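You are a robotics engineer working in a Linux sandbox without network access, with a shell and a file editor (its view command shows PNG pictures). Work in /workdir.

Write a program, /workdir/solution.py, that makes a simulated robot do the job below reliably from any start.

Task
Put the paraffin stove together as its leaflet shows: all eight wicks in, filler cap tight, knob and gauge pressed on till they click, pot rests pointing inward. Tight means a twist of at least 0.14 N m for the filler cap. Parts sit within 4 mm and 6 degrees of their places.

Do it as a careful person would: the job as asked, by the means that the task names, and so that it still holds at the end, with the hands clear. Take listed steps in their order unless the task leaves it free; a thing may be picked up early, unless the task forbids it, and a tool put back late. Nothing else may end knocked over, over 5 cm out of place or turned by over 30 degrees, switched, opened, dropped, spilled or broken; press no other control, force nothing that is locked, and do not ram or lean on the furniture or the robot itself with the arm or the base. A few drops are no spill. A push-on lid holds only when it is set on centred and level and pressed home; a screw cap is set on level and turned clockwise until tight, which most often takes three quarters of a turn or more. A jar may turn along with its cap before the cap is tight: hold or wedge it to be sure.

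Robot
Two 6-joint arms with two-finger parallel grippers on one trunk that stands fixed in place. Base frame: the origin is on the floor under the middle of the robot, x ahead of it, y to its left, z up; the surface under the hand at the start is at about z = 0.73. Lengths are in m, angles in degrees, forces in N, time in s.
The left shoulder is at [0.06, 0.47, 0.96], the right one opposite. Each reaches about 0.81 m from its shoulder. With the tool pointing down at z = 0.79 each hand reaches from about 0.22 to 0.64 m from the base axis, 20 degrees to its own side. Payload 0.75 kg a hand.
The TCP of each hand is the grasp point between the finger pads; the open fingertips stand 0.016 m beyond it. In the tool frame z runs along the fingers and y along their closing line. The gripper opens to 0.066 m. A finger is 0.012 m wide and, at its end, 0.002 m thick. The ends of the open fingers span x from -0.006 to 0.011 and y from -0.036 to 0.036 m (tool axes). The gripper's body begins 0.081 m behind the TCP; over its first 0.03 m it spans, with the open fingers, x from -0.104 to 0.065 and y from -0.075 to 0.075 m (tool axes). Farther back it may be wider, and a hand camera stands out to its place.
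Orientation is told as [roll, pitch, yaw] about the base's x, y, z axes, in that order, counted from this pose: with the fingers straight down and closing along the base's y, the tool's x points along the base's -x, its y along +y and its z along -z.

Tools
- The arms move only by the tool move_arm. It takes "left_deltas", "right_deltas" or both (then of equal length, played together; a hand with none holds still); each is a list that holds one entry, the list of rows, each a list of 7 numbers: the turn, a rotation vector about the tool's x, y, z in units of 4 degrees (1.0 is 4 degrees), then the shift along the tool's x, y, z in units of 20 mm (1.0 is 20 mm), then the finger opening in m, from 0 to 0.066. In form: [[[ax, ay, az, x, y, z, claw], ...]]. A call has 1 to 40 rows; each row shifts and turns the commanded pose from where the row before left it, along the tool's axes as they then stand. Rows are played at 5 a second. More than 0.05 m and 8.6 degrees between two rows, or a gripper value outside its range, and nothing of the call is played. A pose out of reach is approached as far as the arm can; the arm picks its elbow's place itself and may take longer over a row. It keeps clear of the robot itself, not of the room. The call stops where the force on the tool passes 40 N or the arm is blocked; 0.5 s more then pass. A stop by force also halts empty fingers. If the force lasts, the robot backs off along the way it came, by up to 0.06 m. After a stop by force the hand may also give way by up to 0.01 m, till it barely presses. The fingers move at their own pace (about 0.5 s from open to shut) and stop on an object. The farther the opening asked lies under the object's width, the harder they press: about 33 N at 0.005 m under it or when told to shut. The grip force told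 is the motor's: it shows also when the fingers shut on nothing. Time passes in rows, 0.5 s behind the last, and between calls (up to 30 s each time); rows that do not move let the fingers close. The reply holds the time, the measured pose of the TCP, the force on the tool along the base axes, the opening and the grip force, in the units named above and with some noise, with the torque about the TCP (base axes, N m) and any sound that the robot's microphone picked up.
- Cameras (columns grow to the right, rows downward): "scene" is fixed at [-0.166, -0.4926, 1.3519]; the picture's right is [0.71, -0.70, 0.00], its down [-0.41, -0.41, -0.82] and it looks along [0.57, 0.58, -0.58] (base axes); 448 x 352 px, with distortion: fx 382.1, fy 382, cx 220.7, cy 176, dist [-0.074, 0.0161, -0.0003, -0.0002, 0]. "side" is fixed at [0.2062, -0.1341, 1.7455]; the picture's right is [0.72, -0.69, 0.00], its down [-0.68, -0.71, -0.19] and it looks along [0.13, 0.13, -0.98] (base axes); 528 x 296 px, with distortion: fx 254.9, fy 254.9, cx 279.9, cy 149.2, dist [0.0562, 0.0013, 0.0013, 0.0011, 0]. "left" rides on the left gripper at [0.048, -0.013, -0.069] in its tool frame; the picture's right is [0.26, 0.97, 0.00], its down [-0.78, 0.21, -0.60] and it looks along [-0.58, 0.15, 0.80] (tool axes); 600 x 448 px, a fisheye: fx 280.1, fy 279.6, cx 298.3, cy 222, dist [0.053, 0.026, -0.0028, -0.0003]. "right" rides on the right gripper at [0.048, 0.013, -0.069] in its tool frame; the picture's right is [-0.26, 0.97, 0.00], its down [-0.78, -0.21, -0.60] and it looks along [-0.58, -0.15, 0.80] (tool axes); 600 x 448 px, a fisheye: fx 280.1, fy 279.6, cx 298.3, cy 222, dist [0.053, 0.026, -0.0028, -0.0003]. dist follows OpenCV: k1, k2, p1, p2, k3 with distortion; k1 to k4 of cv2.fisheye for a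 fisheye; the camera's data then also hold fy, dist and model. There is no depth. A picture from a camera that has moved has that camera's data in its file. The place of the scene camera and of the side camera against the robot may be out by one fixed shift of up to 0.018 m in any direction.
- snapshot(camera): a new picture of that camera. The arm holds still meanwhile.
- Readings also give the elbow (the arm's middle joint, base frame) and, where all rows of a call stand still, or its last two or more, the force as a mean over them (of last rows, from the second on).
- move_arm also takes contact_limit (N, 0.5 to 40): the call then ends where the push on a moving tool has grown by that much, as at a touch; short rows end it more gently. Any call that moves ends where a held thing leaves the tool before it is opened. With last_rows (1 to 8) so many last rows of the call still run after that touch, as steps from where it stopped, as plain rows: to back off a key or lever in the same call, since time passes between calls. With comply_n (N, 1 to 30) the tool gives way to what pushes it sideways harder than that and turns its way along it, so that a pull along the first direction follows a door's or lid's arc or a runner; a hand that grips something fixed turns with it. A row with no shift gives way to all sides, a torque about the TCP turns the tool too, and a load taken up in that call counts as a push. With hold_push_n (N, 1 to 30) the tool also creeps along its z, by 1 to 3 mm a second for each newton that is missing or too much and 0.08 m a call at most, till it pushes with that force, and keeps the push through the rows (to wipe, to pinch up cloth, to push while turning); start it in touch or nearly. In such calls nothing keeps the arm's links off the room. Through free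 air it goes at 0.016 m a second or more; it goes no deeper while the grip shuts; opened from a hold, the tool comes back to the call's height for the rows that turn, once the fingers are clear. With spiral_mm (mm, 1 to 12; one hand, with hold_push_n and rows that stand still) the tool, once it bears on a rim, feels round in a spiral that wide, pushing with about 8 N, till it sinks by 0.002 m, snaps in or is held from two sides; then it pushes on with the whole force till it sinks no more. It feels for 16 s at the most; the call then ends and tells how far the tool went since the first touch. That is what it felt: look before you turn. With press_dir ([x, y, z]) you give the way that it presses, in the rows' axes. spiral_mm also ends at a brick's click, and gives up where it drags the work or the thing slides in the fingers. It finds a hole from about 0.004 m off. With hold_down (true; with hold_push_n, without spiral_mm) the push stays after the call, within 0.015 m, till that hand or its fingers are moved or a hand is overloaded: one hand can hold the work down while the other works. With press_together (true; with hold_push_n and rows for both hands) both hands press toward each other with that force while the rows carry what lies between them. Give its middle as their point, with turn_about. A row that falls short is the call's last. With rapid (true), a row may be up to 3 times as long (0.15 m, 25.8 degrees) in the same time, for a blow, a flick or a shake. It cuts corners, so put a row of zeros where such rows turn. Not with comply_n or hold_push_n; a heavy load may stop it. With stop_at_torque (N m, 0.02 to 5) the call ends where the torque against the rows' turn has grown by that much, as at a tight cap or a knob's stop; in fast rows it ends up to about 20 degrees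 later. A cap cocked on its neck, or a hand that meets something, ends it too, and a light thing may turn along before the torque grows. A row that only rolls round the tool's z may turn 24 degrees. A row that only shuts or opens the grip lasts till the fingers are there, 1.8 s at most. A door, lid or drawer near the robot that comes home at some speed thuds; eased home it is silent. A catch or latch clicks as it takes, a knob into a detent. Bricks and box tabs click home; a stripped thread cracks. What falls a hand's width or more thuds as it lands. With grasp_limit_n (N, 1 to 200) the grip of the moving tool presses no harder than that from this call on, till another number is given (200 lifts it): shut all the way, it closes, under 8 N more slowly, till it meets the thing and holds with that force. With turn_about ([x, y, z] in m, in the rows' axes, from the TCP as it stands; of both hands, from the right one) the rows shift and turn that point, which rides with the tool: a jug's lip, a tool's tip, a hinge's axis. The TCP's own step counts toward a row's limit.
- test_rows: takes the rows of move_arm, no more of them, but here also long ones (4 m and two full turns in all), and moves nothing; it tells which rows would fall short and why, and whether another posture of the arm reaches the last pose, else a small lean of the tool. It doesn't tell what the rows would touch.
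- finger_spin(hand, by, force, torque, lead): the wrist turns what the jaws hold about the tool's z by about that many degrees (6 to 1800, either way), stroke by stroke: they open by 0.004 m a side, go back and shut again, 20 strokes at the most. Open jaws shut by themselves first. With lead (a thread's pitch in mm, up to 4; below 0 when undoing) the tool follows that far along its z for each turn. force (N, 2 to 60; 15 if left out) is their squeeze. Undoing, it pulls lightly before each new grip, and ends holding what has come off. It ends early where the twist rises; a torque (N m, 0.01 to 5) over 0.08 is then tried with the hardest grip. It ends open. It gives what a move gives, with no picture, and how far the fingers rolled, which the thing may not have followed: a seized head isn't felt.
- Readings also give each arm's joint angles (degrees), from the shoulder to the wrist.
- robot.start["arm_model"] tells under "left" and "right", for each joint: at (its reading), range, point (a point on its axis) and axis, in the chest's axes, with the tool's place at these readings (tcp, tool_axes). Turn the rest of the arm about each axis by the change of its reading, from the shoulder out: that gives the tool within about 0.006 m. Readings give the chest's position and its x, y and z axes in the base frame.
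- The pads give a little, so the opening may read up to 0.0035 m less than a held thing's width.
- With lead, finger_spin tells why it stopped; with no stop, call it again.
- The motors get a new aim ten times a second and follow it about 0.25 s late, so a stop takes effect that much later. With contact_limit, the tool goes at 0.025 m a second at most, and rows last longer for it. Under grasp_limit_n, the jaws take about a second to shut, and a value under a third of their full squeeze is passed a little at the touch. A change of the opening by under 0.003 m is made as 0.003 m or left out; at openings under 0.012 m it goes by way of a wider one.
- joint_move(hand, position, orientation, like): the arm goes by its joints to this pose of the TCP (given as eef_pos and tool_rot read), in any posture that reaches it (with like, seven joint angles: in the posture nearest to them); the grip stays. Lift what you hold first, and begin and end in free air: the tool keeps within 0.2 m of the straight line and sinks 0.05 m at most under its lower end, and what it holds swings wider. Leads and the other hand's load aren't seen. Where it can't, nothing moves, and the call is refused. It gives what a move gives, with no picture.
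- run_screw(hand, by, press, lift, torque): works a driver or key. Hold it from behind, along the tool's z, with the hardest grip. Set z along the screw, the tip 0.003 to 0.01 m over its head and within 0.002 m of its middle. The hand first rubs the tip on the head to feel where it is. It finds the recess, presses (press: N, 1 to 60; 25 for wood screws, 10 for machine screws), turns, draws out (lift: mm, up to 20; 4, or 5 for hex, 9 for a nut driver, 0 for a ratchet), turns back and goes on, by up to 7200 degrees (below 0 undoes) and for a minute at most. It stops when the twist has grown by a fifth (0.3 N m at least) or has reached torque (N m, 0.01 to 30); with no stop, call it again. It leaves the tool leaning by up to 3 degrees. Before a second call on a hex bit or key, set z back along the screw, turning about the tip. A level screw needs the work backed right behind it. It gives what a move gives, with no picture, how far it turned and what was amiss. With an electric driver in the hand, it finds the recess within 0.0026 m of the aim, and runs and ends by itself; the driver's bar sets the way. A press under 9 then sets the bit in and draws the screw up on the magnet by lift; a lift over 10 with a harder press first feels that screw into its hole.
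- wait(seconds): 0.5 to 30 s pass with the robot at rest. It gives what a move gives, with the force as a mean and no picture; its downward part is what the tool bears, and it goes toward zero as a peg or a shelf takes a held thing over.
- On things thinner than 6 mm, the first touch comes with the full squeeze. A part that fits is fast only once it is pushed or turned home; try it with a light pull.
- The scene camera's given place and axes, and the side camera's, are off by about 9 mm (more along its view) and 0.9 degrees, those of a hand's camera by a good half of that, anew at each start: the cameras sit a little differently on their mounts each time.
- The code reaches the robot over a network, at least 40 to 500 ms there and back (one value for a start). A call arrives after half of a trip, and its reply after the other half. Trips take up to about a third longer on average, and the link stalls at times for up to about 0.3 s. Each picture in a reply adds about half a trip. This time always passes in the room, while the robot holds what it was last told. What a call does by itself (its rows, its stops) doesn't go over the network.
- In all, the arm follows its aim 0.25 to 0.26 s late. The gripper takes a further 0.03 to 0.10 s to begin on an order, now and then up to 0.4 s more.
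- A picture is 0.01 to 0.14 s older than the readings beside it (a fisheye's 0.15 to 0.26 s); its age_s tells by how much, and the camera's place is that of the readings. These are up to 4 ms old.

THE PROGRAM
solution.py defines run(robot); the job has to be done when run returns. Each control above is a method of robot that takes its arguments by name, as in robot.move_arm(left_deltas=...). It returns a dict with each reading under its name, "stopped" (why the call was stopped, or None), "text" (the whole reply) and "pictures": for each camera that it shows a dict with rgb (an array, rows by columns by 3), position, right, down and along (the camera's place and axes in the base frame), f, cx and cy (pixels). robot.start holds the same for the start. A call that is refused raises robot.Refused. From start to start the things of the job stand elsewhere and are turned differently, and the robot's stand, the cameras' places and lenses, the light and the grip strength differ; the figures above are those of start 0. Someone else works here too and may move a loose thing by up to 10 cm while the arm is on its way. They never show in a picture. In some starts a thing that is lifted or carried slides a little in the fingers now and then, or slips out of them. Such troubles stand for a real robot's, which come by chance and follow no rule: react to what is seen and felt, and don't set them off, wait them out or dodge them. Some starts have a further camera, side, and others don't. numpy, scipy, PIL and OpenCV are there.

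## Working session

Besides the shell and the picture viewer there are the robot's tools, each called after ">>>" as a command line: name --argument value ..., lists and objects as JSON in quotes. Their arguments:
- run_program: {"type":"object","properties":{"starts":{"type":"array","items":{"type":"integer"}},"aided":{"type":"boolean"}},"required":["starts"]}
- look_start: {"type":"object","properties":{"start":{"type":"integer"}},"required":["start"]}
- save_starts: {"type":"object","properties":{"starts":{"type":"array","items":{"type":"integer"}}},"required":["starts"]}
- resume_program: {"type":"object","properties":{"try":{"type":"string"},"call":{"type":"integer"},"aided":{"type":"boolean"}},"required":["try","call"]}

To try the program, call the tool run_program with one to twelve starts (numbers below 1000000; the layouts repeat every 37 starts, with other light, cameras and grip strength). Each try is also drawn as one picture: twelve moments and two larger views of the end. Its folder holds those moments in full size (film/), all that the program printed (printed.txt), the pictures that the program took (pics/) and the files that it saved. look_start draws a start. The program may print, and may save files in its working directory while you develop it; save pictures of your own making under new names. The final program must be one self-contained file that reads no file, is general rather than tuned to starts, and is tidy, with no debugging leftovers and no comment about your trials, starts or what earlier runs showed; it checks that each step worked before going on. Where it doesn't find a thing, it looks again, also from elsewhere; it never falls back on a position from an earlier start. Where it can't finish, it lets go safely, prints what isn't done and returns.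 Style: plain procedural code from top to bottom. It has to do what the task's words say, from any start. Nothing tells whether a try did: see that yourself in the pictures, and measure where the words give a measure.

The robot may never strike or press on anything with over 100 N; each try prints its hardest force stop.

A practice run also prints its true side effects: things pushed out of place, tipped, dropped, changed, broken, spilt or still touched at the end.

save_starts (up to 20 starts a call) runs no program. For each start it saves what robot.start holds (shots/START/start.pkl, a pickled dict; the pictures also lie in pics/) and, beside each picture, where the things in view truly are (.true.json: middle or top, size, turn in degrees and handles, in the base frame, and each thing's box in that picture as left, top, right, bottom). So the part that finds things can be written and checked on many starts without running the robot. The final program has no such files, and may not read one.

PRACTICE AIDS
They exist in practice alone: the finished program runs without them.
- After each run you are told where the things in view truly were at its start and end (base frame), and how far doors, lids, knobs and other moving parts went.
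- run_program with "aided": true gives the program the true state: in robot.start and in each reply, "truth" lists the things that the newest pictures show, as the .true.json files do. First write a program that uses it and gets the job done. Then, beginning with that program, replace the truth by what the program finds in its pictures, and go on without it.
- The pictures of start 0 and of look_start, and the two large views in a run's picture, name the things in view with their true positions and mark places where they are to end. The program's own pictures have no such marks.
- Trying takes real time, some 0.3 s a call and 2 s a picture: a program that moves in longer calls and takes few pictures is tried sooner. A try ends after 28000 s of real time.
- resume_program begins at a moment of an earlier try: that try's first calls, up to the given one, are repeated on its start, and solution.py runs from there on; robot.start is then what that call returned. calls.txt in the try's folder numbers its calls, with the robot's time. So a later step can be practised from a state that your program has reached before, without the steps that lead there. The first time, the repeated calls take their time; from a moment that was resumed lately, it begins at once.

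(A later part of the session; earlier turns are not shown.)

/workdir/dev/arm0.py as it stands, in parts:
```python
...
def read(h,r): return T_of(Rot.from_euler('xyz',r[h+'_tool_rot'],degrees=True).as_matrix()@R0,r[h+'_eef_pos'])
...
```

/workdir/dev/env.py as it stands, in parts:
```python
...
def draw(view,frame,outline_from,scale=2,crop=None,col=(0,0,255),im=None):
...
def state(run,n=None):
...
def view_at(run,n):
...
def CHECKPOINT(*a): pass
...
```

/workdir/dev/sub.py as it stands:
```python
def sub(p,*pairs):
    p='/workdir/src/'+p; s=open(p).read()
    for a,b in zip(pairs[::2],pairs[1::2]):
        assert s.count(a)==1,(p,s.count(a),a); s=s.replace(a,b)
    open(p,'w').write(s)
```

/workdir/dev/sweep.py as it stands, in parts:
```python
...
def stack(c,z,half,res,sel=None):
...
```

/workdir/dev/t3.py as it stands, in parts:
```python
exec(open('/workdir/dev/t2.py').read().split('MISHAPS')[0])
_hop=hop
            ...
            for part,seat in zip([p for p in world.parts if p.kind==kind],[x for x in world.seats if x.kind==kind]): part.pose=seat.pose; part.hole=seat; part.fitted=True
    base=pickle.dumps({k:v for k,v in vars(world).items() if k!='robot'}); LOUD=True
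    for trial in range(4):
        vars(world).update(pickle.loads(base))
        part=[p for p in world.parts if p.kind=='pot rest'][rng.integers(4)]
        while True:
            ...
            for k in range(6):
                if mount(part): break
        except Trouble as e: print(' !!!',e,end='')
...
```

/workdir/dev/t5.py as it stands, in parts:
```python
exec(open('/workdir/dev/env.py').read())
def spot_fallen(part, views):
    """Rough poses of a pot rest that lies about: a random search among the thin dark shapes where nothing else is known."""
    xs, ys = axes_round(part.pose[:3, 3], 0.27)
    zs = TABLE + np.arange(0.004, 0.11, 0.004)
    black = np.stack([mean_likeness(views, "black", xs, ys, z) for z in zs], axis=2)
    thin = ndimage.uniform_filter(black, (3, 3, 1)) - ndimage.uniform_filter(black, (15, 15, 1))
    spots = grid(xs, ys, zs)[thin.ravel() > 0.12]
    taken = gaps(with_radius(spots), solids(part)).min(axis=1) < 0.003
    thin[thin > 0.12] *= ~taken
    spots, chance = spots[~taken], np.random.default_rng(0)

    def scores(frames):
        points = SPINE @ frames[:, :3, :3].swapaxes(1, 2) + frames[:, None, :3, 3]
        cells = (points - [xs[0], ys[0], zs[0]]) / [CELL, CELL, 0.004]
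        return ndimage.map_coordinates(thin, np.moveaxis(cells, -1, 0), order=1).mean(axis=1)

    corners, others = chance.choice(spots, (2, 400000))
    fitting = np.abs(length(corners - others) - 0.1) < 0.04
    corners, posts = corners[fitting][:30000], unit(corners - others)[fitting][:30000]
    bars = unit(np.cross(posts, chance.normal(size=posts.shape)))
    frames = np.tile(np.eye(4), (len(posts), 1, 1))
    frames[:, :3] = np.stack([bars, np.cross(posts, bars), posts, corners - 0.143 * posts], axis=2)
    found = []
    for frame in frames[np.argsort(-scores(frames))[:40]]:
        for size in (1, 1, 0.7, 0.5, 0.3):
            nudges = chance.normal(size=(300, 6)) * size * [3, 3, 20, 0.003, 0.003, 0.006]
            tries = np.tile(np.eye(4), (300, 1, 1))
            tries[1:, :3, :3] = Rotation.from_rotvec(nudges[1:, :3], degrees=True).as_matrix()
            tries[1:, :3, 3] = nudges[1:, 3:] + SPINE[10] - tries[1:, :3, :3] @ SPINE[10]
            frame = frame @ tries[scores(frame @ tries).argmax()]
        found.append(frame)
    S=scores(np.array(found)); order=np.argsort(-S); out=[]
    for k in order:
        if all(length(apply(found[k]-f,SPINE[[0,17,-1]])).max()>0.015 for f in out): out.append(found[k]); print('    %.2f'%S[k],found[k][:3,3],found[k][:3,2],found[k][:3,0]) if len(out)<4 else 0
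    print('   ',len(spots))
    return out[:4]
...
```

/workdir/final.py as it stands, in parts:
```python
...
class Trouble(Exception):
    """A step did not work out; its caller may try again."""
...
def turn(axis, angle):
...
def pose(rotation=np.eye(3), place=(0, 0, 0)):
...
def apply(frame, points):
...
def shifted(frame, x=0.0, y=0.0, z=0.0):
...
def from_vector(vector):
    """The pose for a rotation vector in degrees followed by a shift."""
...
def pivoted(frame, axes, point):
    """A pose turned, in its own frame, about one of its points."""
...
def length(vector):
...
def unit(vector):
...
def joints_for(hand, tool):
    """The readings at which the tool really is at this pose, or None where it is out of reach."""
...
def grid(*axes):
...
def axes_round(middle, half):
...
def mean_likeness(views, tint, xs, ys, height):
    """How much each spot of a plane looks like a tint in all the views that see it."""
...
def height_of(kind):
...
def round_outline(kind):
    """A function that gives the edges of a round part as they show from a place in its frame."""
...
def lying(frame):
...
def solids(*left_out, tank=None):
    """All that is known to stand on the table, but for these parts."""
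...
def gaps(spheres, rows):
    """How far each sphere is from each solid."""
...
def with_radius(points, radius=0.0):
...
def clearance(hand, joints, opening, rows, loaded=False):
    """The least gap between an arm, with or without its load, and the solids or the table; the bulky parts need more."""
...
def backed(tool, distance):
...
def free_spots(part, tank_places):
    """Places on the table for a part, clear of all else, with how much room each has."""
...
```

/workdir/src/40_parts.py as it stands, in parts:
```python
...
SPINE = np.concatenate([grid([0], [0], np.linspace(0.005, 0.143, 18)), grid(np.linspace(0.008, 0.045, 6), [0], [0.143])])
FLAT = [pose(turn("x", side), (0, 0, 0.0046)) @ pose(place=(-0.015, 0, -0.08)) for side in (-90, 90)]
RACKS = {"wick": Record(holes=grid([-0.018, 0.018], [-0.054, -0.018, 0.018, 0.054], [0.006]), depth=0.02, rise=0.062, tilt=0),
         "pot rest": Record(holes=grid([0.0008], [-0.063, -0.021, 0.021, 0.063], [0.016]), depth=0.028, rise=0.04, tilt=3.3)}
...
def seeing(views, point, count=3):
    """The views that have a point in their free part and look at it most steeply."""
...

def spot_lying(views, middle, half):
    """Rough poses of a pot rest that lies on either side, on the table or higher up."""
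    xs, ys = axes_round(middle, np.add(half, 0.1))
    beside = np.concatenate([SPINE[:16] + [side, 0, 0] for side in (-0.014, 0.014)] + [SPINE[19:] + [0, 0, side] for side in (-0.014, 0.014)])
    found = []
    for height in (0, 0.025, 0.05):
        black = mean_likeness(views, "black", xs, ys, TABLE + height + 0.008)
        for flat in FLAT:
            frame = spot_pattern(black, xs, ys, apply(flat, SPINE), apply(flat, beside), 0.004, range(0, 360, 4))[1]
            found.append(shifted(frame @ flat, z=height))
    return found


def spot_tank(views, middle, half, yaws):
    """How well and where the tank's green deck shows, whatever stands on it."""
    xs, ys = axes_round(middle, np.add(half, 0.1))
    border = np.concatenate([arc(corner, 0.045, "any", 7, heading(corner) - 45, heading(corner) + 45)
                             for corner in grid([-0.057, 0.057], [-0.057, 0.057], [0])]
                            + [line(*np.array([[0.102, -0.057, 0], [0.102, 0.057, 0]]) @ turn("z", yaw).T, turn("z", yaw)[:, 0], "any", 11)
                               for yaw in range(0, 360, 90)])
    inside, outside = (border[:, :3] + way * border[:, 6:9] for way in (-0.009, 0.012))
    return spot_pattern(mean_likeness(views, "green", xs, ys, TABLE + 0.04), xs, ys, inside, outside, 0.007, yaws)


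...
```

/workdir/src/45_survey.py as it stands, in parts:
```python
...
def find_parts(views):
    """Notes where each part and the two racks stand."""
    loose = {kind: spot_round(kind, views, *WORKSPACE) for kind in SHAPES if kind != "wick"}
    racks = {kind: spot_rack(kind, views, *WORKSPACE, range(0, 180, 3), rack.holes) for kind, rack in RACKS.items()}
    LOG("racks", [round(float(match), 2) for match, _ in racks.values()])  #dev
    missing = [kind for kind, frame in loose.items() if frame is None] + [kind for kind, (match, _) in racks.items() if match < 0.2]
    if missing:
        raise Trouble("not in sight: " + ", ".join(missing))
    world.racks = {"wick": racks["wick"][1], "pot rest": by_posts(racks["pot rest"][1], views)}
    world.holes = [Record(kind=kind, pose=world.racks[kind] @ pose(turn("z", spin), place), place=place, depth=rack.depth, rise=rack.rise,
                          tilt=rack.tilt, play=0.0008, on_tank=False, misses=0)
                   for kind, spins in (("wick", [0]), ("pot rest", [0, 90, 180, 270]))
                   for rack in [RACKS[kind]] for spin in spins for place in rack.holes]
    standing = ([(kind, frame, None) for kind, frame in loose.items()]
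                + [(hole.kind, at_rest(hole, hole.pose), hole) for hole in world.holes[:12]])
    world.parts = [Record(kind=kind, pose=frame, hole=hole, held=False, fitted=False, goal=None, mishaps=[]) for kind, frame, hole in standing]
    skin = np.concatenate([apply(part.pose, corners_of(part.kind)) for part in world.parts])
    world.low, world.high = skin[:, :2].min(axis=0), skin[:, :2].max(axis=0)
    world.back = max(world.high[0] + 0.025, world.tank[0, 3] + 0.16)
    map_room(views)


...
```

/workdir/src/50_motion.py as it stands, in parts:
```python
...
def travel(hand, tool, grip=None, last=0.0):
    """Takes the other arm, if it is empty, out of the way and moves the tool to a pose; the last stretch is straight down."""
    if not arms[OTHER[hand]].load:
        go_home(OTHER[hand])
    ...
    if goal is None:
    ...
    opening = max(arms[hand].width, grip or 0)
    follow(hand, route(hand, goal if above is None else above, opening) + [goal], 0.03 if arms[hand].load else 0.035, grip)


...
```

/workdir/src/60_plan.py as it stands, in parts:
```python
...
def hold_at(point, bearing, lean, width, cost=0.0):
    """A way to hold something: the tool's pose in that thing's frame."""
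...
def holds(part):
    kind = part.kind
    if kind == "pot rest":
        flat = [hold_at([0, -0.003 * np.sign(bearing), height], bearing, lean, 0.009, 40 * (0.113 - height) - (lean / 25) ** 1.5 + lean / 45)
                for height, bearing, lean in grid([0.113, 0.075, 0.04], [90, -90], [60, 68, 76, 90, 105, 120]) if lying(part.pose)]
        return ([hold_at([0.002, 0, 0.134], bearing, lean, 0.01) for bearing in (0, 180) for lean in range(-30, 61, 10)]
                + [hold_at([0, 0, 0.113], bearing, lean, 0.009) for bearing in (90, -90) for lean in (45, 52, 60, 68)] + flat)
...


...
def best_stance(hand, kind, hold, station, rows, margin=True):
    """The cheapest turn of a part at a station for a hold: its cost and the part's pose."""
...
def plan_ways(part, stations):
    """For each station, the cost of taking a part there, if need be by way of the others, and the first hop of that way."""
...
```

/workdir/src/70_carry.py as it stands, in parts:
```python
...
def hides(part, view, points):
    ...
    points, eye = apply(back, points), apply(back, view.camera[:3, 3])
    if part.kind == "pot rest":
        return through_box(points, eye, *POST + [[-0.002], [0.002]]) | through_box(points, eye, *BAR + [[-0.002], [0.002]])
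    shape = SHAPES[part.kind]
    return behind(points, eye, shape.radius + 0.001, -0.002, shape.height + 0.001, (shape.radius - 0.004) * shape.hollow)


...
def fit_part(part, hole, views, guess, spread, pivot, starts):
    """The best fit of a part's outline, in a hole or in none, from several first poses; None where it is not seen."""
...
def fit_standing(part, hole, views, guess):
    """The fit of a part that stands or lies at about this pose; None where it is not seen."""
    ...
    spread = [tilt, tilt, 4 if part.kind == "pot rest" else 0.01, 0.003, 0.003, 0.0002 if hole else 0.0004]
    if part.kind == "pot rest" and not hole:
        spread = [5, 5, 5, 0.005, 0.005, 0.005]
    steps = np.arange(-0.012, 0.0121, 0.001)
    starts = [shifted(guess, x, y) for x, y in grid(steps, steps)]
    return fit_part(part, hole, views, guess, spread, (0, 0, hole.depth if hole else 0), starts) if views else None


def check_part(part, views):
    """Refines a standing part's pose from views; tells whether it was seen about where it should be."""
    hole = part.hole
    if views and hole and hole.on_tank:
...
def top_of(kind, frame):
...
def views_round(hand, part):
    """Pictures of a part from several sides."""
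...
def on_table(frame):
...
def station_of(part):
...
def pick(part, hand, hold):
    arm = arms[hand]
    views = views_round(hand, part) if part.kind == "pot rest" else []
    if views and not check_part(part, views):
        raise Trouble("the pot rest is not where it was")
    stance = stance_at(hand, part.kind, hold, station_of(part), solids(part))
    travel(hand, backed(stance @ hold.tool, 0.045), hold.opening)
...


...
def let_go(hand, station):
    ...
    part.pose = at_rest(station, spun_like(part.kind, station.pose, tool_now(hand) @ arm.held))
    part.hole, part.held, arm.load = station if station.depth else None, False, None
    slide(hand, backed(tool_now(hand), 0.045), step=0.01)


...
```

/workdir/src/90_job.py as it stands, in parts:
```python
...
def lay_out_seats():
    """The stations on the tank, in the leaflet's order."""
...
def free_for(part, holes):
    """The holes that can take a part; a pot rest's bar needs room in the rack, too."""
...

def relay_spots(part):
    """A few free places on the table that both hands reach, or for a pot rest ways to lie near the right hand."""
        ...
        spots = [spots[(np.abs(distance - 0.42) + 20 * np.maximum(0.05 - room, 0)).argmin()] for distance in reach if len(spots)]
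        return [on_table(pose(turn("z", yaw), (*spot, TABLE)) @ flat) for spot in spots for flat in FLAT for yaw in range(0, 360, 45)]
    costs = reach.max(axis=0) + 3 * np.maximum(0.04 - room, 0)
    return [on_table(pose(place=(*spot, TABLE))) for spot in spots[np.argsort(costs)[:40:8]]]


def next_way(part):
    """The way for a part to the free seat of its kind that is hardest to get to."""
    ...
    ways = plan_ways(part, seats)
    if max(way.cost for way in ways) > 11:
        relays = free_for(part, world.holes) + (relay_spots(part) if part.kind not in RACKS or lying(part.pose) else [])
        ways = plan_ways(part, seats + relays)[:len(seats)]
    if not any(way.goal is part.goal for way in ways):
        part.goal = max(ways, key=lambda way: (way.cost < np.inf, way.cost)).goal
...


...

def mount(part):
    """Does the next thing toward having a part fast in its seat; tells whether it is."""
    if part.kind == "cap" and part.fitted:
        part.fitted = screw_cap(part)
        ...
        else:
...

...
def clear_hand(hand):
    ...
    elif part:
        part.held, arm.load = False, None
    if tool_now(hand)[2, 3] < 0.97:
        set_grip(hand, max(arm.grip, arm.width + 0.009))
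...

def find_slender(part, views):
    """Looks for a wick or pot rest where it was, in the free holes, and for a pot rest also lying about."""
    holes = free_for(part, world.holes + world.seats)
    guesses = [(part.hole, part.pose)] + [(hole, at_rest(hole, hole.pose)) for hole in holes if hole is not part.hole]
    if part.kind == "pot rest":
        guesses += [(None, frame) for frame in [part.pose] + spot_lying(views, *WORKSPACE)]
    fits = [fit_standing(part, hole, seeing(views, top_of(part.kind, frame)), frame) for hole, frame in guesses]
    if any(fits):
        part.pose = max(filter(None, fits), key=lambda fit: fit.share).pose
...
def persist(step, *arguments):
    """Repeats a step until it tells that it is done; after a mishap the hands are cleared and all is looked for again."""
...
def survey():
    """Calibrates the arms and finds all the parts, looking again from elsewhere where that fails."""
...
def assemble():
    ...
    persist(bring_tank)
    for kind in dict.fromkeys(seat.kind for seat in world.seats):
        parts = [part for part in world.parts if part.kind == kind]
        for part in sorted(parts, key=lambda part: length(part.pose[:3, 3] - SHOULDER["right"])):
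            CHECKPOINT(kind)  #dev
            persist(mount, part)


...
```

View /workdir/v/m.jpg

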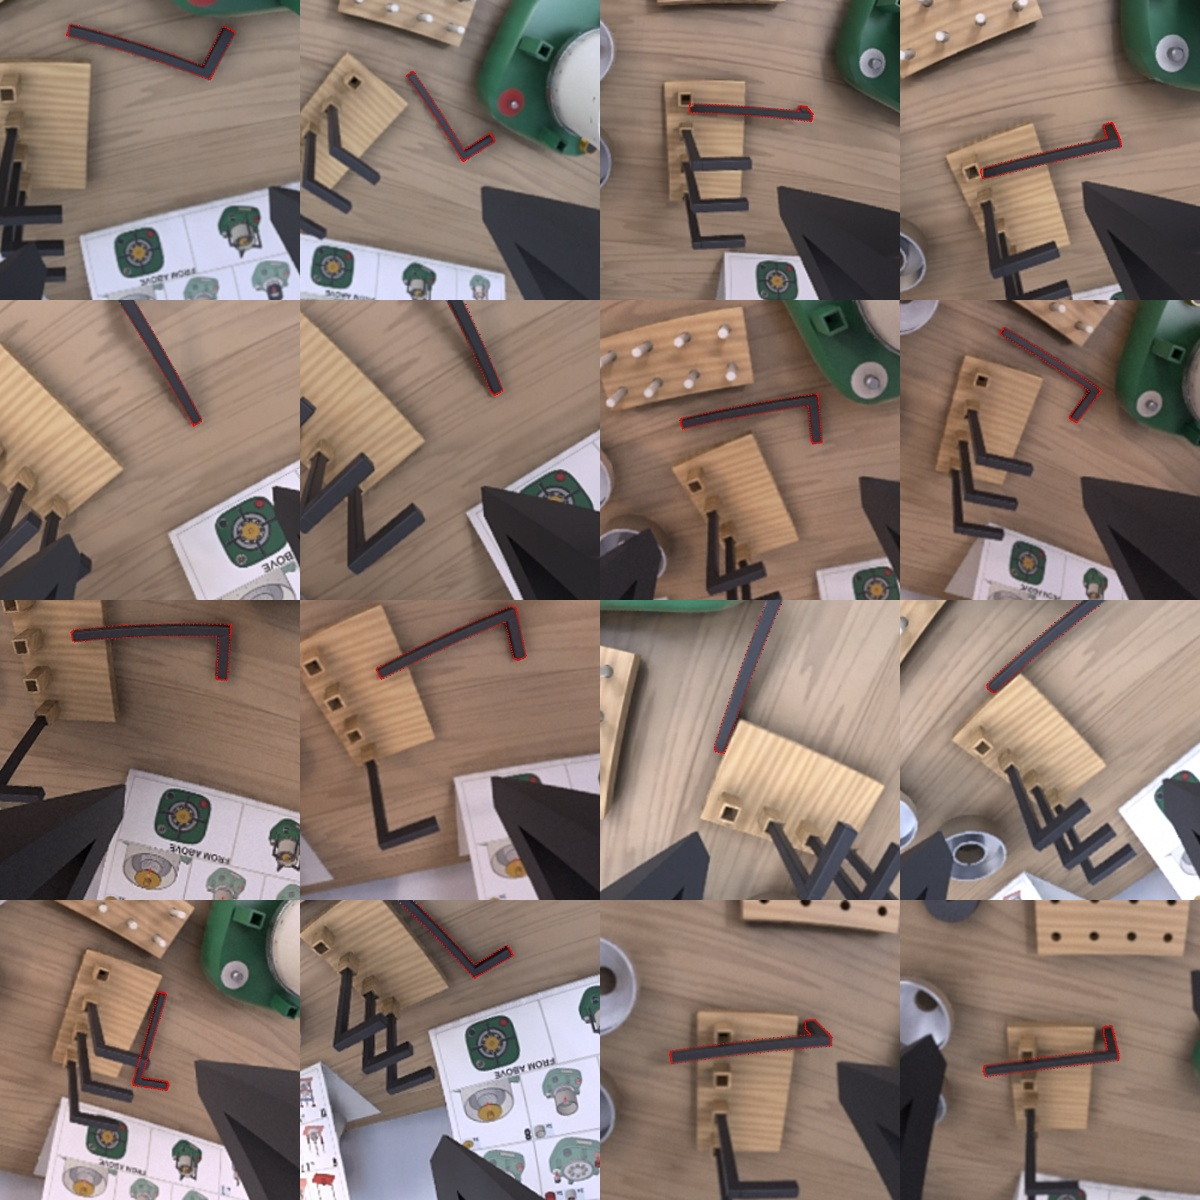

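```bash
cd /workdir; cat > /tmp/e5.py <<'EOF'
import sys,re; sys.path.insert(0,'/workdir/dev')
from sub import sub
s=open('/workdir/src/40_parts.py').read()
old=s[s.index('def spot_lying'):s.index('def spot_tank')]
sub('40_parts.py',old,'''def spot_fallen(part, views):
    """Rough poses of a pot rest that lies about, from a random search among thin dark shapes where nothing else is known."""
    xs, ys = axes_round(part.pose[:3, 3], 0.27)
    zs, chance = TABLE + np.arange(0.004, 0.11, 2 * CELL), np.random.default_rng(0)
    black = np.stack([mean_likeness(views, "black", xs, ys, z) for z in zs], axis=2)
    thin = ndimage.uniform_filter(black, (3, 3, 1)) - ndimage.uniform_filter(black, (15, 15, 1))
    thin[thin > 0.12] *= gaps(with_radius(grid(xs, ys, zs)[thin.ravel() > 0.12]), solids(part)).min(axis=1) > 0.003
    if thin.max() <= 0.12:
        return []

    def scores(frames):
        cells = (SPINE @ frames[:, :3, :3].swapaxes(1, 2) + frames[:, None, :3, 3] - [xs[0], ys[0], zs[0]]) / [CELL, CELL, 2 * CELL]
        return ndimage.map_coordinates(thin, np.moveaxis(cells, -1, 0), order=1).mean(axis=1)

    corners, others = chance.choice(grid(xs, ys, zs)[thin.ravel() > 0.12], (2, 400000))
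    fitting = np.argsort(np.abs(length(corners - others) - 0.1))[:30000]
    posts = unit(corners - others)[fitting]
    bars = unit(np.cross(posts, chance.normal(size=posts.shape)))
    frames = np.tile(np.eye(4), (len(posts), 1, 1))
    frames[:, :3] = np.stack([bars, np.cross(posts, bars), posts, corners[fitting] - 0.143 * posts], axis=2)
    frames = frames[np.argsort(-scores(frames))[:40]]
    for size in (1, 1, 0.7, 0.5, 0.3):
        nudges = np.array([pose(place=SPINE[10]) @ from_vector(vector) @ pose(place=-SPINE[10])
                           for vector in chance.normal(size=(300, 6)) * size * [3, 3, 20, 0.003, 0.003, 0.006]])
        frames = np.array([frame @ nudges[scores(frame @ nudges).argmax()] for frame in frames])
    frames = frames[np.argsort(-scores(frames))]
    return [frame for k, frame in enumerate(frames) if all(length(apply(frame - other, SPINE)).max() > 0.015 for other in frames[:k])][:5]


''',
'''FLAT = [pose(turn("x", side), (0, 0, 0.0046)) @ pose(place=(-0.015, 0, -0.08)) for side in (-90, 90)]
''','''LYING = [pose(axes, (0, 0, 0.0046)) for axes in (turn("x", -90), turn("x", 90), turn("y", 71.8))]  # on either side, or on both ends
''')
sub('60_plan.py',
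'''        flat = [hold_at([0, -0.003 * np.sign(bearing), height], bearing, lean, 0.009, 40 * (0.113 - height) - (lean / 25) ** 1.5 + lean / 45)
                for height, bearing, lean in grid([0.113, 0.075, 0.04], [90, -90], [60, 68, 76, 90, 105, 120]) if lying(part.pose)]
''','''        flat = [hold_at([0, -0.003 * np.sign(bearing), height], bearing, lean, 0.009, 40 * (0.113 - height) - (lean / 25) ** 1.5 + lean / 45)
                for height, bearing, lean in grid([0.113, 0.075], [0, 90, -90], [60, 68, 76, 90, 105, 120]) if lying(part.pose)]
''')
sub('90_job.py',
'''        return [on_table(pose(turn("z", yaw), (*spot, TABLE)) @ flat) for spot in spots for flat in FLAT for yaw in range(0, 360, 45)]
''','''        frames = [pose(turn("z", yaw)) @ frame for frame in LYING for yaw in range(0, 360, 45)]
        return [on_table(shifted(frame, *spot - apply(frame, SPINE[11])[:2], TABLE)) for spot in spots for frame in frames]
''',
'''        guesses += [(None, frame) for frame in [part.pose] + spot_lying(views, *WORKSPACE)]
    fits = [fit_standing(part, hole, seeing(views, top_of(part.kind, frame)), frame) for hole, frame in guesses]
''','''        guesses += [(None, frame) for frame in [part.pose] + spot_fallen(part, views)]
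    fits = [fit_standing(part, hole, seeing(views, top_of(part.kind, frame), 5), frame) for hole, frame in guesses]
''',
'''            find_slender(part, views)
''','''            find_slender(part, views)
            if lying(part.pose):
                find_slender(part, views + views_round("right" if part.pose[1, 3] < 0 else "left", part))
''',
'''def mount(part):
    """Does the next thing toward having a part fast in its seat; tells whether it is."""
''','''def mount(parts):
    """Does the next thing toward having one more of these parts fast in its seat, a fallen one last; tells whether it is."""
    part = min([part for part in parts if not part.fitted] or parts,
               key=lambda part: (part is not world.wanted) - 2 * (not lying(part.pose)) + length(part.pose[:3, 3] - SHOULDER["right"]))
''',
'''    for kind in dict.fromkeys(seat.kind for seat in world.seats):
        parts = [part for part in world.parts if part.kind == kind]
        for part in sorted(parts, key=lambda part: length(part.pose[:3, 3] - SHOULDER["right"])):
            CHECKPOINT(kind)  #dev
            persist(mount, part)
''','''    for seat in world.seats:
        CHECKPOINT(seat.kind)  #dev
        persist(mount, [part for part in world.parts if part.kind == seat.kind])
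''')
EOF
python3 /tmp/e5.py
cat > dev/main_rests.py <<'EOF'
def assemble():
    survey()
    lay_out_seats()
    CHECKPOINT("surveyed")
    persist(bring_tank)
    for seat in world.seats:
        if seat.kind in ("heat shield","pot rest"):
            CHECKPOINT(seat.kind)
            persist(mount, [part for part in world.parts if part.kind == seat.kind])
def main(robot): _run(robot)
EOF
cat > dev/t6.py <<'EOF'
exec(open('/workdir/dev/t3.py').read().split('for s in map')[0])
LOUD=True
for run,n0,n1 in [('043_start101',238,269),('043_start102',243,274),('043_start102',416,464),('043_start103',186,217),('043_start103',404,435),('043_start104',228,275),('043_start105',203,236),('041_start35',1040,1075)]:
    V=[view_at(run,int(f[-8:-4])) for f in sorted(glob.glob('/workdir/runs/%s/views/*.pkl'%run)) if n0<=int(f[-8:-4])<=n1]
    if len(world.holes)<13:
        for sp in (90,180,270):
            for h in world.holes[8:12]:
                g=copy.copy(h); g.pose=h.pose@pose(turn('z',sp)); world.holes.append(g)
    part=world.wanted=[p for p in world.parts if p.kind=='pot rest' and not p.fitted and not p.hole][0] if '041' in run else world.wanted
    t0=time.time(); find_slender(part,V); print(run,part.pose[:3,3],part.pose[:3,2],part.pose[:3,0],'%.0fs'%(time.time()-t0),end='')
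    rests=[p for p in world.parts if p.kind=='pot rest']
    try:
        for k in range(12):
            if all(p.fitted for p in rests): break
            if mount(rests): print(' |',end='')
    except Trouble as e: print(' !!!',e,end='')
    print(' (%.0fs)'%(time.time()-t0),flush=True)
EOF
python3 dev/t6.py
```

```text
043_start101 [ 0.48 -0.13  0.73] [ 0.56  0.83 -0.01] [-0.83  0.56 -0.04] 15s r10/29> l4/0 | r8/52 | r6/29 | !!! no hand can take the pot rest to its place (31s)
043_start102 [ 0.5  -0.32  0.75] [-0.1   0.97  0.22] [-0.02  0.21 -0.98] 15s r6/19 | r6/19 | r16/59> r4/0 | r7/59 | (16s)
043_start102 [ 0.62 -0.15  0.73] [-0.95 -0.01  0.32] [-0.32 -0.01 -0.95] 19s r6/19 | r5/19 | r17/59> r4/0 | r8/59 | (20s)
043_start103 [ 0.43 -0.13  0.73] [ 0.09  1.   -0.01] [ 1.   -0.09 -0.01] 15s r10/29> l4/10 | r12/50> l4/0 | r13/52> l5/10 | r15/105> r5/19 | (19s)
043_start103 [ 0.53 -0.08  0.75] [-0.18  0.97 -0.15] [ 0.98  0.18 -0.  ] 17s r14/52> l5/10 | l24/68_ l15/59> r9/52 | (22s)
043_start104 [ 0.51 -0.12  0.73] [-0.04  0.94  0.33] [-0.01  0.33 -0.94] 19s r10/29> l5/19 | r11/40> l4/0 | r13/52> r5/19 | r10/90 | (20s)
043_start105 [ 0.52 -0.05  0.73] [ 0.98  0.21 -0.01] [-0.21  0.98  0.  ] 14s r10/29> l4/0 | r9/52 | r13/52> r5/19 | !!! no hand can take the pot rest to its place (28s)
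041_start35 [ 0.48 -0.32  0.78] [-0.4   0.92 -0.01] [-0.06 -0.04 -1.  ] 15s r9/40 | r10/19> l4/0 | r18/68> r5/19 | r6/59 | (17s)
```

```bash
cd /workdir; cat > dev/t7.py <<'EOF'
exec(open('/workdir/dev/t3.py').read().split('for s in map')[0])
import copy
LOUD=True
for run,n,fr in [('043_start101',269,None),('043_start105',236,None)]:
    state(run,n+3); part=world.wanted
    for p in world.parts:
        if p.kind in('pot rest','wick') and p is not part: p.held=True
    print(run,part.pose[:3,3],part.pose[:3,2],world.tank[:2,3],world.back)
    st=station_of(part); rows=solids(part)
    for hand in HANDS:
        for hold in holds(part):
            tool=part.pose@hold.tool; j=joints_for(hand,tool)
            if j is not None and tool[2,2]<-0.6:
                path=[j]+[joints_for(hand,o) for o in (backed(tool,0.018),backed(tool,0.045),shifted(tool,z=st.rise+0.015))]
                print(hand,hold.point,'lean %.0f'%np.degrees(np.arccos(-hold.tool[2,2])),j.round(),[None if x is None else round(1000*clearance(hand,x,hold.opening,rows),1) for x in path],best_stance(hand,'pot rest',hold,st,rows,False)[0])
    print([s.pose[:2,3] for s in relay_spots(part)][::24])
EOF
python3 dev/t7.py
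```

```text
043_start101 [ 0.48 -0.13  0.73] [ 0.56  0.83 -0.01] [0.39 0.06] 0.7477386975579232
right [0.   0.   0.11] lean 120 [ 41.  58.  61.   9.  34. -25.] [np.float64(-0.8), np.float64(14.9), np.float64(27.8), np.float64(30.2)] 1.4638089742027036
right [0.   0.   0.07] lean 105 [ 41.  59.  55.   0.  53. -17.] [np.float64(0.5), np.float64(17.9), np.float64(32.0), np.float64(32.0)] 1.1765193932736149
right [0.   0.   0.07] lean 120 [ 40.  51.  75.  13.  27. -30.] [np.float64(-0.5), np.float64(15.2), np.float64(32.0), np.float64(32.0)] 1.9604288589108096
[array([0.62, 0.3 ]), array([ 0.6 , -0.13])]
043_start105 [ 0.52 -0.05  0.73] [ 0.98  0.21 -0.01] [0.37 0.05] 0.6984009541319413
[array([0.58, 0.36]), array([ 0.59, -0.05])]
```

```bash
cd /workdir; python3 - <<'EOF'
import sys; sys.path.insert(0,'/workdir/dev')
from sub import sub
sub('60_plan.py','grid([0.113, 0.075], [0, 90, -90], [60, 68, 76, 90, 105, 120])','grid([0.113, 0.075, 0.035], [0, 90, -90], [45, 60, 68, 76, 90, 105, 120, 135])')
EOF
sed -i "s/^    rests=\[p for/    world.parts[:]=[p for p in world.parts if p.kind in ('pot rest','heat shield')]\n    rests=[p for/" dev/t6.py; sed -i "s/in \[('043_start101',238,269),.*/in [('043_start101',238,269),('043_start105',203,236)]:/" dev/t6.py; python3 dev/t6.py; (python3 dev/t3.py 0 1 2 3 4 5 > /tmp/t2a.txt 2>&1 &) ; sed -i 's/if mount(part): break/if mount([part]): break/' dev/t3.py; timeout 500 python3 dev/t3.py 12 13 14 15 16 17
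```

```text
043_start101 [ 0.48 -0.13  0.73] [ 0.56  0.83 -0.01] [-0.83  0.56 -0.04] 15s r10/29> l4/0 | r8/52 | r6/29 | !!! no hand can take the pot rest to its place (19s)
043_start105 [ 0.52 -0.05  0.73] [ 0.98  0.21 -0.01] [-0.21  0.98  0.  ] 14s r10/29> l4/0 | r9/52 | r13/52> r5/19 | !!! no hand can take the pot rest to its place (19s)Traceback (most recent call last):
  File "/workdir/dev/t3.py", line 23, in <module>
    fr=pose(turn('z',rng.uniform(0,360)),(*c,TABLE))@FLAT[rng.integers(2)]
                                                     ^^^^
NameError: name 'FLAT' is not defined. Did you mean: 'PLATE'?
```

```bash
cd /workdir; sed -i "s/fr=pose(turn('z',rng.uniform(0,360)),(\*c,TABLE))@FLAT\[rng.integers(2)\]/fr=pose(turn('z',rng.uniform(0,360)),(*c,TABLE))@LYING[rng.integers(3)]@pose(place=(0,0,-0.08*0))/" dev/t3.py; cat >> dev/t6.py <<'EOF'
    st=station_of(part); rows=solids(part)
    print(world.tank[:2,3],[apply(s.pose,SPINE[11])[:2] for s in relay_spots(part)][::24],world.low,world.high,world.back)
    for hand in HANDS:
        for hold in holds(part):
            c=best_stance(hand,'pot rest',hold,st,rows,False)[0]
            if c<np.inf: print(hand,hold.point,'lean %.0f'%np.degrees(np.arccos(-hold.tool[2,2])),'%.1f'%c,[k for k,s in enumerate(relay_spots(part)) if best_stance(hand,'pot rest',hold,s,rows)[0]<np.inf])
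EOF
python3 dev/t6.py
```

```text
043_start101 [ 0.48 -0.13  0.73] [ 0.56  0.83 -0.01] [-0.83  0.56 -0.04] 13s r10/29> l4/0 | r8/52 | r6/29 | !!! no hand can take the pot rest to its place (17s)
[0.39 0.06] [array([0.47, 0.37]), array([ 0.6 , -0.04])] [ 0.29 -0.25] [0.68 0.32] 0.7477386975579232
right [0.   0.   0.11] lean 120 1.6 []
right [0.   0.   0.11] lean 135 7.7 []
right [0.   0.   0.07] lean 105 1.3 []
right [0.   0.   0.07] lean 120 2.2 [35]
right [0.   0.   0.07] lean 135 8.7 []
right [0.   0.   0.04] lean 90 1.5 []
right [0.   0.   0.04] lean 105 1.1 [35]
right [0.   0.   0.04] lean 120 3.7 [35]
043_start105 [ 0.52 -0.05  0.73] [ 0.98  0.21 -0.01] [-0.21  0.98  0.  ] 14s r10/29> l4/0 | r9/52 | r13/52> r5/19 | !!! no hand can take the pot rest to its place (18s)
[0.37 0.05] [array([0.43, 0.27]), array([0.59, 0.04])] [ 0.27 -0.21] [0.65 0.36] 0.6984009541319413
right [0.   0.   0.07] lean 135 4.9 []
```

```bash
cd /workdir; cat > /tmp/e6.py <<'EOF'
import sys,re; sys.path.insert(0,'/workdir/dev')
from sub import sub
s=open('/workdir/src/90_job.py').read()
old=s[s.index('def relay_spots'):s.index('def next_way')]
sub('90_job.py',old,'''def lying_spots(part):
    """Free places near a fallen pot rest to lay it down again, the same side up but turned any way."""
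    lie = max(LYING, key=lambda frame: frame[2, :3] @ part.pose[2, :3])
    spots = world.spots[(world.spots[:, 2] > 0.09) & (length(world.spots[:, :2] - part.pose[:2, 3]) < 0.25), :2]
    frames = [pose(turn("z", 30 * k), (*spot, TABLE)) @ lie for k, spot in enumerate(np.repeat(spots[::7], 4, axis=0))]
    frames = [frame for frame in frames for spine in [apply(frame, SPINE)]
              if (spine[:, :2] > world.low).all() and gaps(with_radius(spine, 0.025), solids(part)).min() > 0]
    frames.sort(key=lambda frame: min(length(top_of(part.kind, frame) - SHOULDER[hand]) for hand in HANDS))
    return [on_table(frame) for frame in frames[:150:2]]


def relay_spots(part):
    """A few free places on the table that both hands reach."""
    if part.kind in RACKS:
        return lying_spots(part) if lying(part.pose) else []
    spots, room = free_spots(part, world.tank[None, :2, 3])
    costs = np.max([length(spots - SHOULDER[hand][:2]) for hand in HANDS], axis=0) + 3 * np.maximum(0.04 - room, 0)
    return [on_table(pose(place=(*spot, TABLE))) for spot in spots[np.argsort(costs)[:40:8]]]


''',
'''    if max(way.cost for way in ways) > 11:
        relays = free_for(part, world.holes) + (relay_spots(part) if part.kind not in RACKS or lying(part.pose) else [])
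        ways = plan_ways(part, seats + relays)[:len(seats)]
''','''    if max(way.cost for way in ways) > 11:
        ways = plan_ways(part, seats + free_for(part, world.holes) + relay_spots(part))[:len(seats)]
''')
EOF
python3 /tmp/e6.py; sed -i '/st=station_of(part); rows/,$d' dev/t6.py; python3 dev/t6.py;  sed -i "s/^    base=pickle/    world.parts[:]=[p for p in world.parts if p.kind!='pot rest']+[p for p in world.parts if p.kind=='pot rest'][:1]\n    base=pickle/; s/\[rng.integers(4)\]/[0]/" dev/t3.py; (python3 dev/t3.py 0 1 2 3 4 5 > /tmp/t2a.txt 2>&1 &) ; timeout 500 python3 dev/t3.py 12 13 14 15 16 17; sleep 20; cat /tmp/t2a.txt
```

```text
043_start101 [ 0.48 -0.13  0.73] [ 0.56  0.83 -0.01] [-0.83  0.56 -0.04] 15s r10/29> l4/0 | r8/52 | r6/29 | !!! no hand can take the pot rest to its place (18s)
043_start105 [ 0.52 -0.05  0.73] [ 0.98  0.21 -0.01] [-0.21  0.98  0.  ] 15s r10/29> l4/0 | r9/52 | r13/52> r5/19 | !!! no hand can take the pot rest to its place (19s)
12 [0.19 0.09] r10/19> l4/10 (1s)
12 [0.47 0.08] l13/105> l5/10 (8s)
12 [0.46 0.09] l20/105_ l11/45> l4/0 (14s)
12 [0.59 0.07] l17/59> l5/10 (7s)
13 [ 0.52 -0.32] !!! no hand can take the pot rest to its place (2s)
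13 [ 0.66 -0.18] r12/45> r9/50 (3s)
13 [ 0.43 -0.12] r12/45> r9/50 (3s)
13 [ 0.56 -0.27] r14/105> r8/52 (3s)
14 [ 0.27 -0.07] l11/45> l4/0 (2s)
14 [ 0.55 -0.19] r11/19> l5/0 (1s)
14 [0.46 0.04] !!! no hand can take the pot rest to its place (5s)
14 [ 0.43 -0.03] r10/19> l5/0 (1s)
15 [ 0.74 -0.11] !!! no hand can take the pot rest to its place (2s)
15 [0.61 0.1 ] !!! no hand can take the pot rest to its place (7s)
15 [0.58 0.  ] !!! no hand can take the pot rest to its place (3s)
15 [0.65 0.01] !!! no hand can take the pot rest to its place (3s)
16 [ 0.67 -0.28] !!! no hand can take the pot rest to its place (3s)
16 [ 0.68 -0.15] !!! no hand can take the pot rest to its place (3s)
16 [ 0.55 -0.1 ] r16/90> r9/52 (4s)
16 [ 0.5  -0.12] r11/19> l5/29 (1s)
17 [ 0.63 -0.03] !!! no hand can take the pot rest to its place (4s)
17 [ 0.46 -0.02] r18/105> l5/0 (7s)
17 [ 0.26 -0.08] l7/10 (1s)
17 [0.51 0.04] !!! no hand can take the pot rest to its place (8s)
0 [ 0.54 -0.03] r26/119_ l11/45> l4/0 (10s)
0 [ 0.49 -0.21] r14/90> r7/29 (4s)
0 [ 0.54 -0.17] r16/90> r7/29 (5s)
0 [ 0.48 -0.09] r16/90> r7/29 (7s)
1 [ 0.52 -0.1 ] l11/19> r7/40 (1s)
1 [0.36 0.13] l13/45> l6/29 (8s)
1 [ 0.59 -0.05] !!! no hand can take the pot rest to its place (4s)
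1 [0.41 0.16] l11/19> r7/40 (1s)
2 [0.52 0.09] l26/119_ l8/45 (14s)
2 [ 0.53 -0.11] r15/105> l5/29 (5s)
2 [ 0.61 -0.08] l17/45> r5/19 (4s)
2 [ 0.45 -0.08] r17/90> l5/29 (4s)
3 [ 0.29 -0.13] r12/45> l6/19 (2s)
3 [ 0.57 -0.25] !!! no hand can take the pot rest to its place (3s)
3 [ 0.58 -0.05] r13/19> l6/10 (5s)
3 [ 0.48 -0.  ] !!! no hand can take the pot rest to its place (4s)
4 [ 0.65 -0.09] r11/10> l5/29 (1s)
4 [ 0.24 -0.12] r14/45> r7/40 (3s)
4 [ 0.53 -0.28] r14/90> r6/29 (3s)
4 [ 0.65 -0.22] !!! no hand can take the pot rest to its place (3s)
5 [ 0.64 -0.24] !!! no hand can take the pot rest to its place (3s)
5 [ 0.66 -0.12] !!! no hand can take the pot rest to its place (3s)
5 [ 0.46 -0.2 ] r13/45> l5/10 (3s)
5 [ 0.5 -0.2] r13/45> l5/10 (3s)
```

```bash
cd /workdir; cp dev/t6.py /tmp/t6b.py; cat >> /tmp/t6b.py <<'EOF'
    st=station_of(part); rows=solids(part); S=relay_spots(part); H=free_for(part,world.holes+world.seats)
    G=[(hand,hold) for hand in HANDS for hold in holds(part)]
    A=[g for g in G if best_stance(g[0],'pot rest',g[1],st,rows,False)[0]<np.inf]
    B=[g for g in G if any(best_stance(g[0],'pot rest',g[1],h,rows)[0]<np.inf for h in H)]
    print(len(S),len(A),len(B))
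    for s in S[::3]: print(apply(s.pose,SPINE[[0,17]])[:,:2].ravel(),sum(best_stance(g[0],'pot rest',g[1],s,rows)[0]<np.inf for g in A),sum(best_stance(g[0],'pot rest',g[1],s,rows)[0]<np.inf for g in B))
    break
EOF
python3 /tmp/t6b.py
```

```text
043_start101 [ 0.48 -0.13  0.73] [ 0.56  0.83 -0.01] [-0.83  0.56 -0.04] 14s r10/29> l4/0 | r8/52 | r6/29 | !!! no hand can take the pot rest to its place (16s)
46 8 75
[0.55 0.11 0.48 0.23] 0 4
[0.57 0.02 0.57 0.16] 0 2
[ 0.52  0.09  0.52 -0.05] 0 2
[0.63 0.05 0.63 0.19] 0 0
[0.65 0.01 0.52 0.01] 0 0
[ 0.64 -0.06  0.57  0.06] 0 0
[0.57 0.02 0.64 0.14] 0 0
[0.55 0.11 0.67 0.17] 0 0
[ 0.56 -0.04  0.63  0.08] 0 0
[ 0.64 -0.06  0.64  0.08] 0 0
[ 0.66 -0.05  0.66  0.09] 0 0
[ 0.51  0.04  0.63 -0.03] 0 0
[0.52 0.09 0.64 0.02] 0 0
[ 0.69 -0.06  0.69  0.08] 0 0
[0.55 0.03 0.69 0.03] 0 0
[0.58 0.   0.72 0.  ] 0 0
```

```bash
cd /workdir; cat > /tmp/e6.py <<'EOF'
import sys,re; sys.path.insert(0,'/workdir/dev')
from sub import sub
s=open('/workdir/src/90_job.py').read()
old=s[s.index('def lying_spots'):s.index('def relay_spots')]
sub('90_job.py',old,'''def lying_spots(part):
    """Free places on the table and on the empty wick rack to lay a fallen pot rest on its side again, turned any way."""
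    side = pose(turn("x", 90 * np.sign(part.pose[2, 1]))) @ pose(place=-SPINE[11])
    spots = world.spots[world.spots[:, 2] > 0.09][::5] * [1, 1, 0] + [0, 0, TABLE + 0.0046]
    spots = [apply(world.racks["wick"], [0, 0, 0.0306])] * 24 + sorted(spots, key=lambda spot: length(spot - part.pose[:3, 3]))[:200]
    frames, rows = [pose(turn("z", 105 * k), spot) @ side for k, spot in enumerate(spots)], solids(part)
    return [on_table(frame) for frame in frames for spine in [apply(frame, SPINE)]
            if (spine[:, :2] > world.low).all() and gaps(with_radius(spine + [0, 0, 0.008], 0.012), rows).min() > 0]


''')
sub('40_parts.py','''LYING = [pose(axes, (0, 0, 0.0046)) for axes in (turn("x", -90), turn("x", 90), turn("y", 71.8))]  # on either side, or on both ends
''','')
EOF
python3 /tmp/e6.py; python3 dev/t6.py; sed -i "s/LYING\[rng.integers(3)\]/[pose(axes, (0, 0, 0.0046)) for axes in (turn('x', -90), turn('x', 90), turn('y', 71.8))][rng.integers(3)]/" dev/t3.py;  (python3 dev/t3.py 0 1 2 3 4 5 > /tmp/t2a.txt 2>&1 &) ; timeout 500 python3 dev/t3.py 12 13 14 15 16 17 | grep -c '!!!'; sleep 20; cat /tmp/t2a.txt
```

```text
043_start101 [ 0.48 -0.13  0.73] [ 0.56  0.83 -0.01] [-0.83  0.56 -0.04] 14s r10/29> l4/0 | r8/52 | r6/29 | r17/119_ r7/68 | (17s)
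043_start105 [ 0.52 -0.05  0.73] [ 0.98  0.21 -0.01] [-0.21  0.98  0.  ] 13s r10/29> l4/0 | r9/52 | r13/52> r5/19 | !!! no hand can take the pot rest to its place (16s)
10
0 [ 0.54 -0.03] r27/119_ r12/45> r6/29 (8s)
0 [ 0.49 -0.21] r14/90> r7/29 (6s)
0 [ 0.54 -0.17] r16/90> r7/29 (6s)
0 [ 0.48 -0.09] r16/90> r7/29 (6s)
1 [ 0.52 -0.1 ] l11/19> r7/40 (1s)
1 [0.36 0.13] l13/45> l6/29 (8s)
1 [ 0.59 -0.05] !!! no hand can take the pot rest to its place (5s)
1 [0.41 0.16] l11/19> r7/40 (1s)
2 [0.52 0.09] l25/119_ r12/68> l7/19 (10s)
2 [ 0.53 -0.11] r15/105> l5/29 (5s)
2 [ 0.61 -0.08] l17/45> r5/19 (4s)
2 [ 0.45 -0.08] r17/90> l5/29 (5s)
3 [ 0.29 -0.13] r12/45> l6/19 (4s)
3 [ 0.57 -0.25] !!! no hand can take the pot rest to its place (5s)
3 [ 0.58 -0.05] r13/19> l6/10 (5s)
3 [ 0.48 -0.  ] !!! no hand can take the pot rest to its place (4s)
4 [ 0.65 -0.09] r11/10> l5/29 (1s)
4 [ 0.24 -0.12] r14/45> r7/40 (4s)
4 [ 0.53 -0.28] r14/90> r6/29 (4s)
4 [ 0.65 -0.22] !!! no hand can take the pot rest to its place (4s)
5 [ 0.64 -0.24] !!! no hand can take the pot rest to its place (5s)
5 [ 0.66 -0.12] !!! no hand can take the pot rest to its place (5s)
5 [ 0.46 -0.2 ] r13/45> l5/10 (4s)
```

```bash
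cd /workdir; cat > /tmp/e7.py <<'EOF'
import sys,re; sys.path.insert(0,'/workdir/dev')
from sub import sub
sub('90_job.py','''side = pose(turn("x", 90 * np.sign(part.pose[2, 1])))''','''side = pose(turn("x", np.copysign(90, part.pose[2, 1])))''')
sub('50_motion.py','0.03 if arms[hand].load else 0.035','0.02 if arms[hand].load else 0.035')
sub('70_carry.py',
'''    if part.kind == "pot rest" and not hole:
        spread = [5, 5, 5, 0.005, 0.005, 0.005]
    steps = np.arange(-0.012, 0.0121, 0.001)
    starts = [shifted(guess, x, y) for x, y in grid(steps, steps)]
    return fit_part(part, hole, views, guess, spread, (0, 0, hole.depth if hole else 0), starts) if views else None
''','''    steps = np.arange(-0.012, 0.0121, 0.001)
    starts = [shifted(guess, x, y) for x, y in grid(steps, steps)]
    if part.fallen and not hole and len(views) > 2:
        spread = [5, 5, 5 if part.kind == "pot rest" else 0.01, 0.005, 0.005, 0.005]
        starts += [shifted(pivoted(guess, turn("x", a) @ turn("y", b), (0, 0, height_of(part.kind))), x, y, 0.001 * np.hypot(a, b))
                   for a, b, x, y in grid(*[range(-12, 13, 4)] * 2, *[steps[::3]] * 2)]
    return fit_part(part, hole, views, guess, spread, (0, 0, hole.depth if hole else 0), starts) if views else None
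''',
'''    views = views_round(hand, part) if part.kind == "pot rest" else []
    if views and not check_part(part, views):
        raise Trouble("the pot rest is not where it was")
''','''    views = views_round(hand, part) if part.kind == "pot rest" or part.fallen else []
    if views and not check_part(part, views):
        raise Trouble("the %s is not where it was" % part.kind)
''',
'''    part.hole, part.held, arm.load = station if station.depth else None, False, None
''','''    part.hole, part.held, part.fallen, arm.load = station if station.depth else None, False, lying(part.pose), None
''')
sub('90_job.py','''        part.held, arm.load = False, None
''','''        part.held, part.fallen, arm.load = False, True, None
''',
'''    if part.kind == "pot rest":
        guesses +=''','''    if part.kind == "pot rest":
        part.fallen = True
        guesses +=''')
sub('45_survey.py','held=False, fitted=False, goal=None, mishaps=[]) for kind, frame, hole in standing]','held=False, fitted=False, fallen=False, goal=None, mishaps=[])\n                   for kind, frame, hole in standing]')
EOF
python3 /tmp/e7.py; cat > /tmp/t8.py <<'EOF'
exec(open('/workdir/dev/env.py').read())
def LOG(*a): print(*a)
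run='043_start25'
for n0,n1 in ((158,195),(196,248),(249,301)):
    V=[view_at(run,int(f[-8:-4])) for f in sorted(glob.glob('/workdir/runs/%s/views/*.pkl'%run)) if n0<=int(f[-8:-4])<=n1]
    part=world.wanted; part.fallen=True; S=seeing(V,top_of(part.kind,part.pose),4); t0=time.time()
    f=fit_standing(part,None,S,part.pose); print(f and f.pose[:3,2:],time.time()-t0)
    f=fit_standing(part,None,S,f.pose); print(f and f.pose[:3,2:],apply(f.pose,[0,0,.044])*1000)
ims=[cv2.resize(draw(v,f.pose,round_outline(part.kind),2,crop=600),(400,400)) for v in S]
cv2.imwrite('/workdir/v/m.jpg',np.hstack(ims))
EOF
python3 /tmp/t8.py
```

```text
   part heat shield 0.78/498 [  0.25  10.35   0.   -14.27   0.36  11.84] 
[[ 0.18  0.54]
 [-0.    0.2 ]
 [ 0.98  0.74]] 2.507324695587158
   part heat shield 0.77/505 [ 0.02  0.05  0.   -0.04 -0.01 -0.03] 
[[ 0.18  0.54]
 [-0.    0.2 ]
 [ 0.98  0.74]] [548.12 198.43 785.09]
   part heat shield 0.86/498 [  0.42  10.67   0.   -15.38  -0.05  11.5 ] 
[[ 0.19  0.54]
 [-0.01  0.2 ]
 [ 0.98  0.74]] 2.5234553813934326
   part heat shield 0.86/506 [ 0.01  0.02  0.   -0.02  0.01 -0.02] 
[[ 0.19  0.54]
 [-0.01  0.2 ]
 [ 0.98  0.74]] [547.74 198.42 784.72]
   part heat shield 0.88/626 [  0.38  10.63   0.   -13.92   1.39  12.37] 
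[[ 0.18  0.54]
 [-0.01  0.2 ]
 [ 0.98  0.74]] 2.500537872314453
   part heat shield 0.87/638 [ 0.    0.02 -0.   -0.04  0.    0.01] 
[[ 0.18  0.54]
 [-0.01  0.2 ]
 [ 0.98  0.74]] [547.67 198.39 785.63]
```

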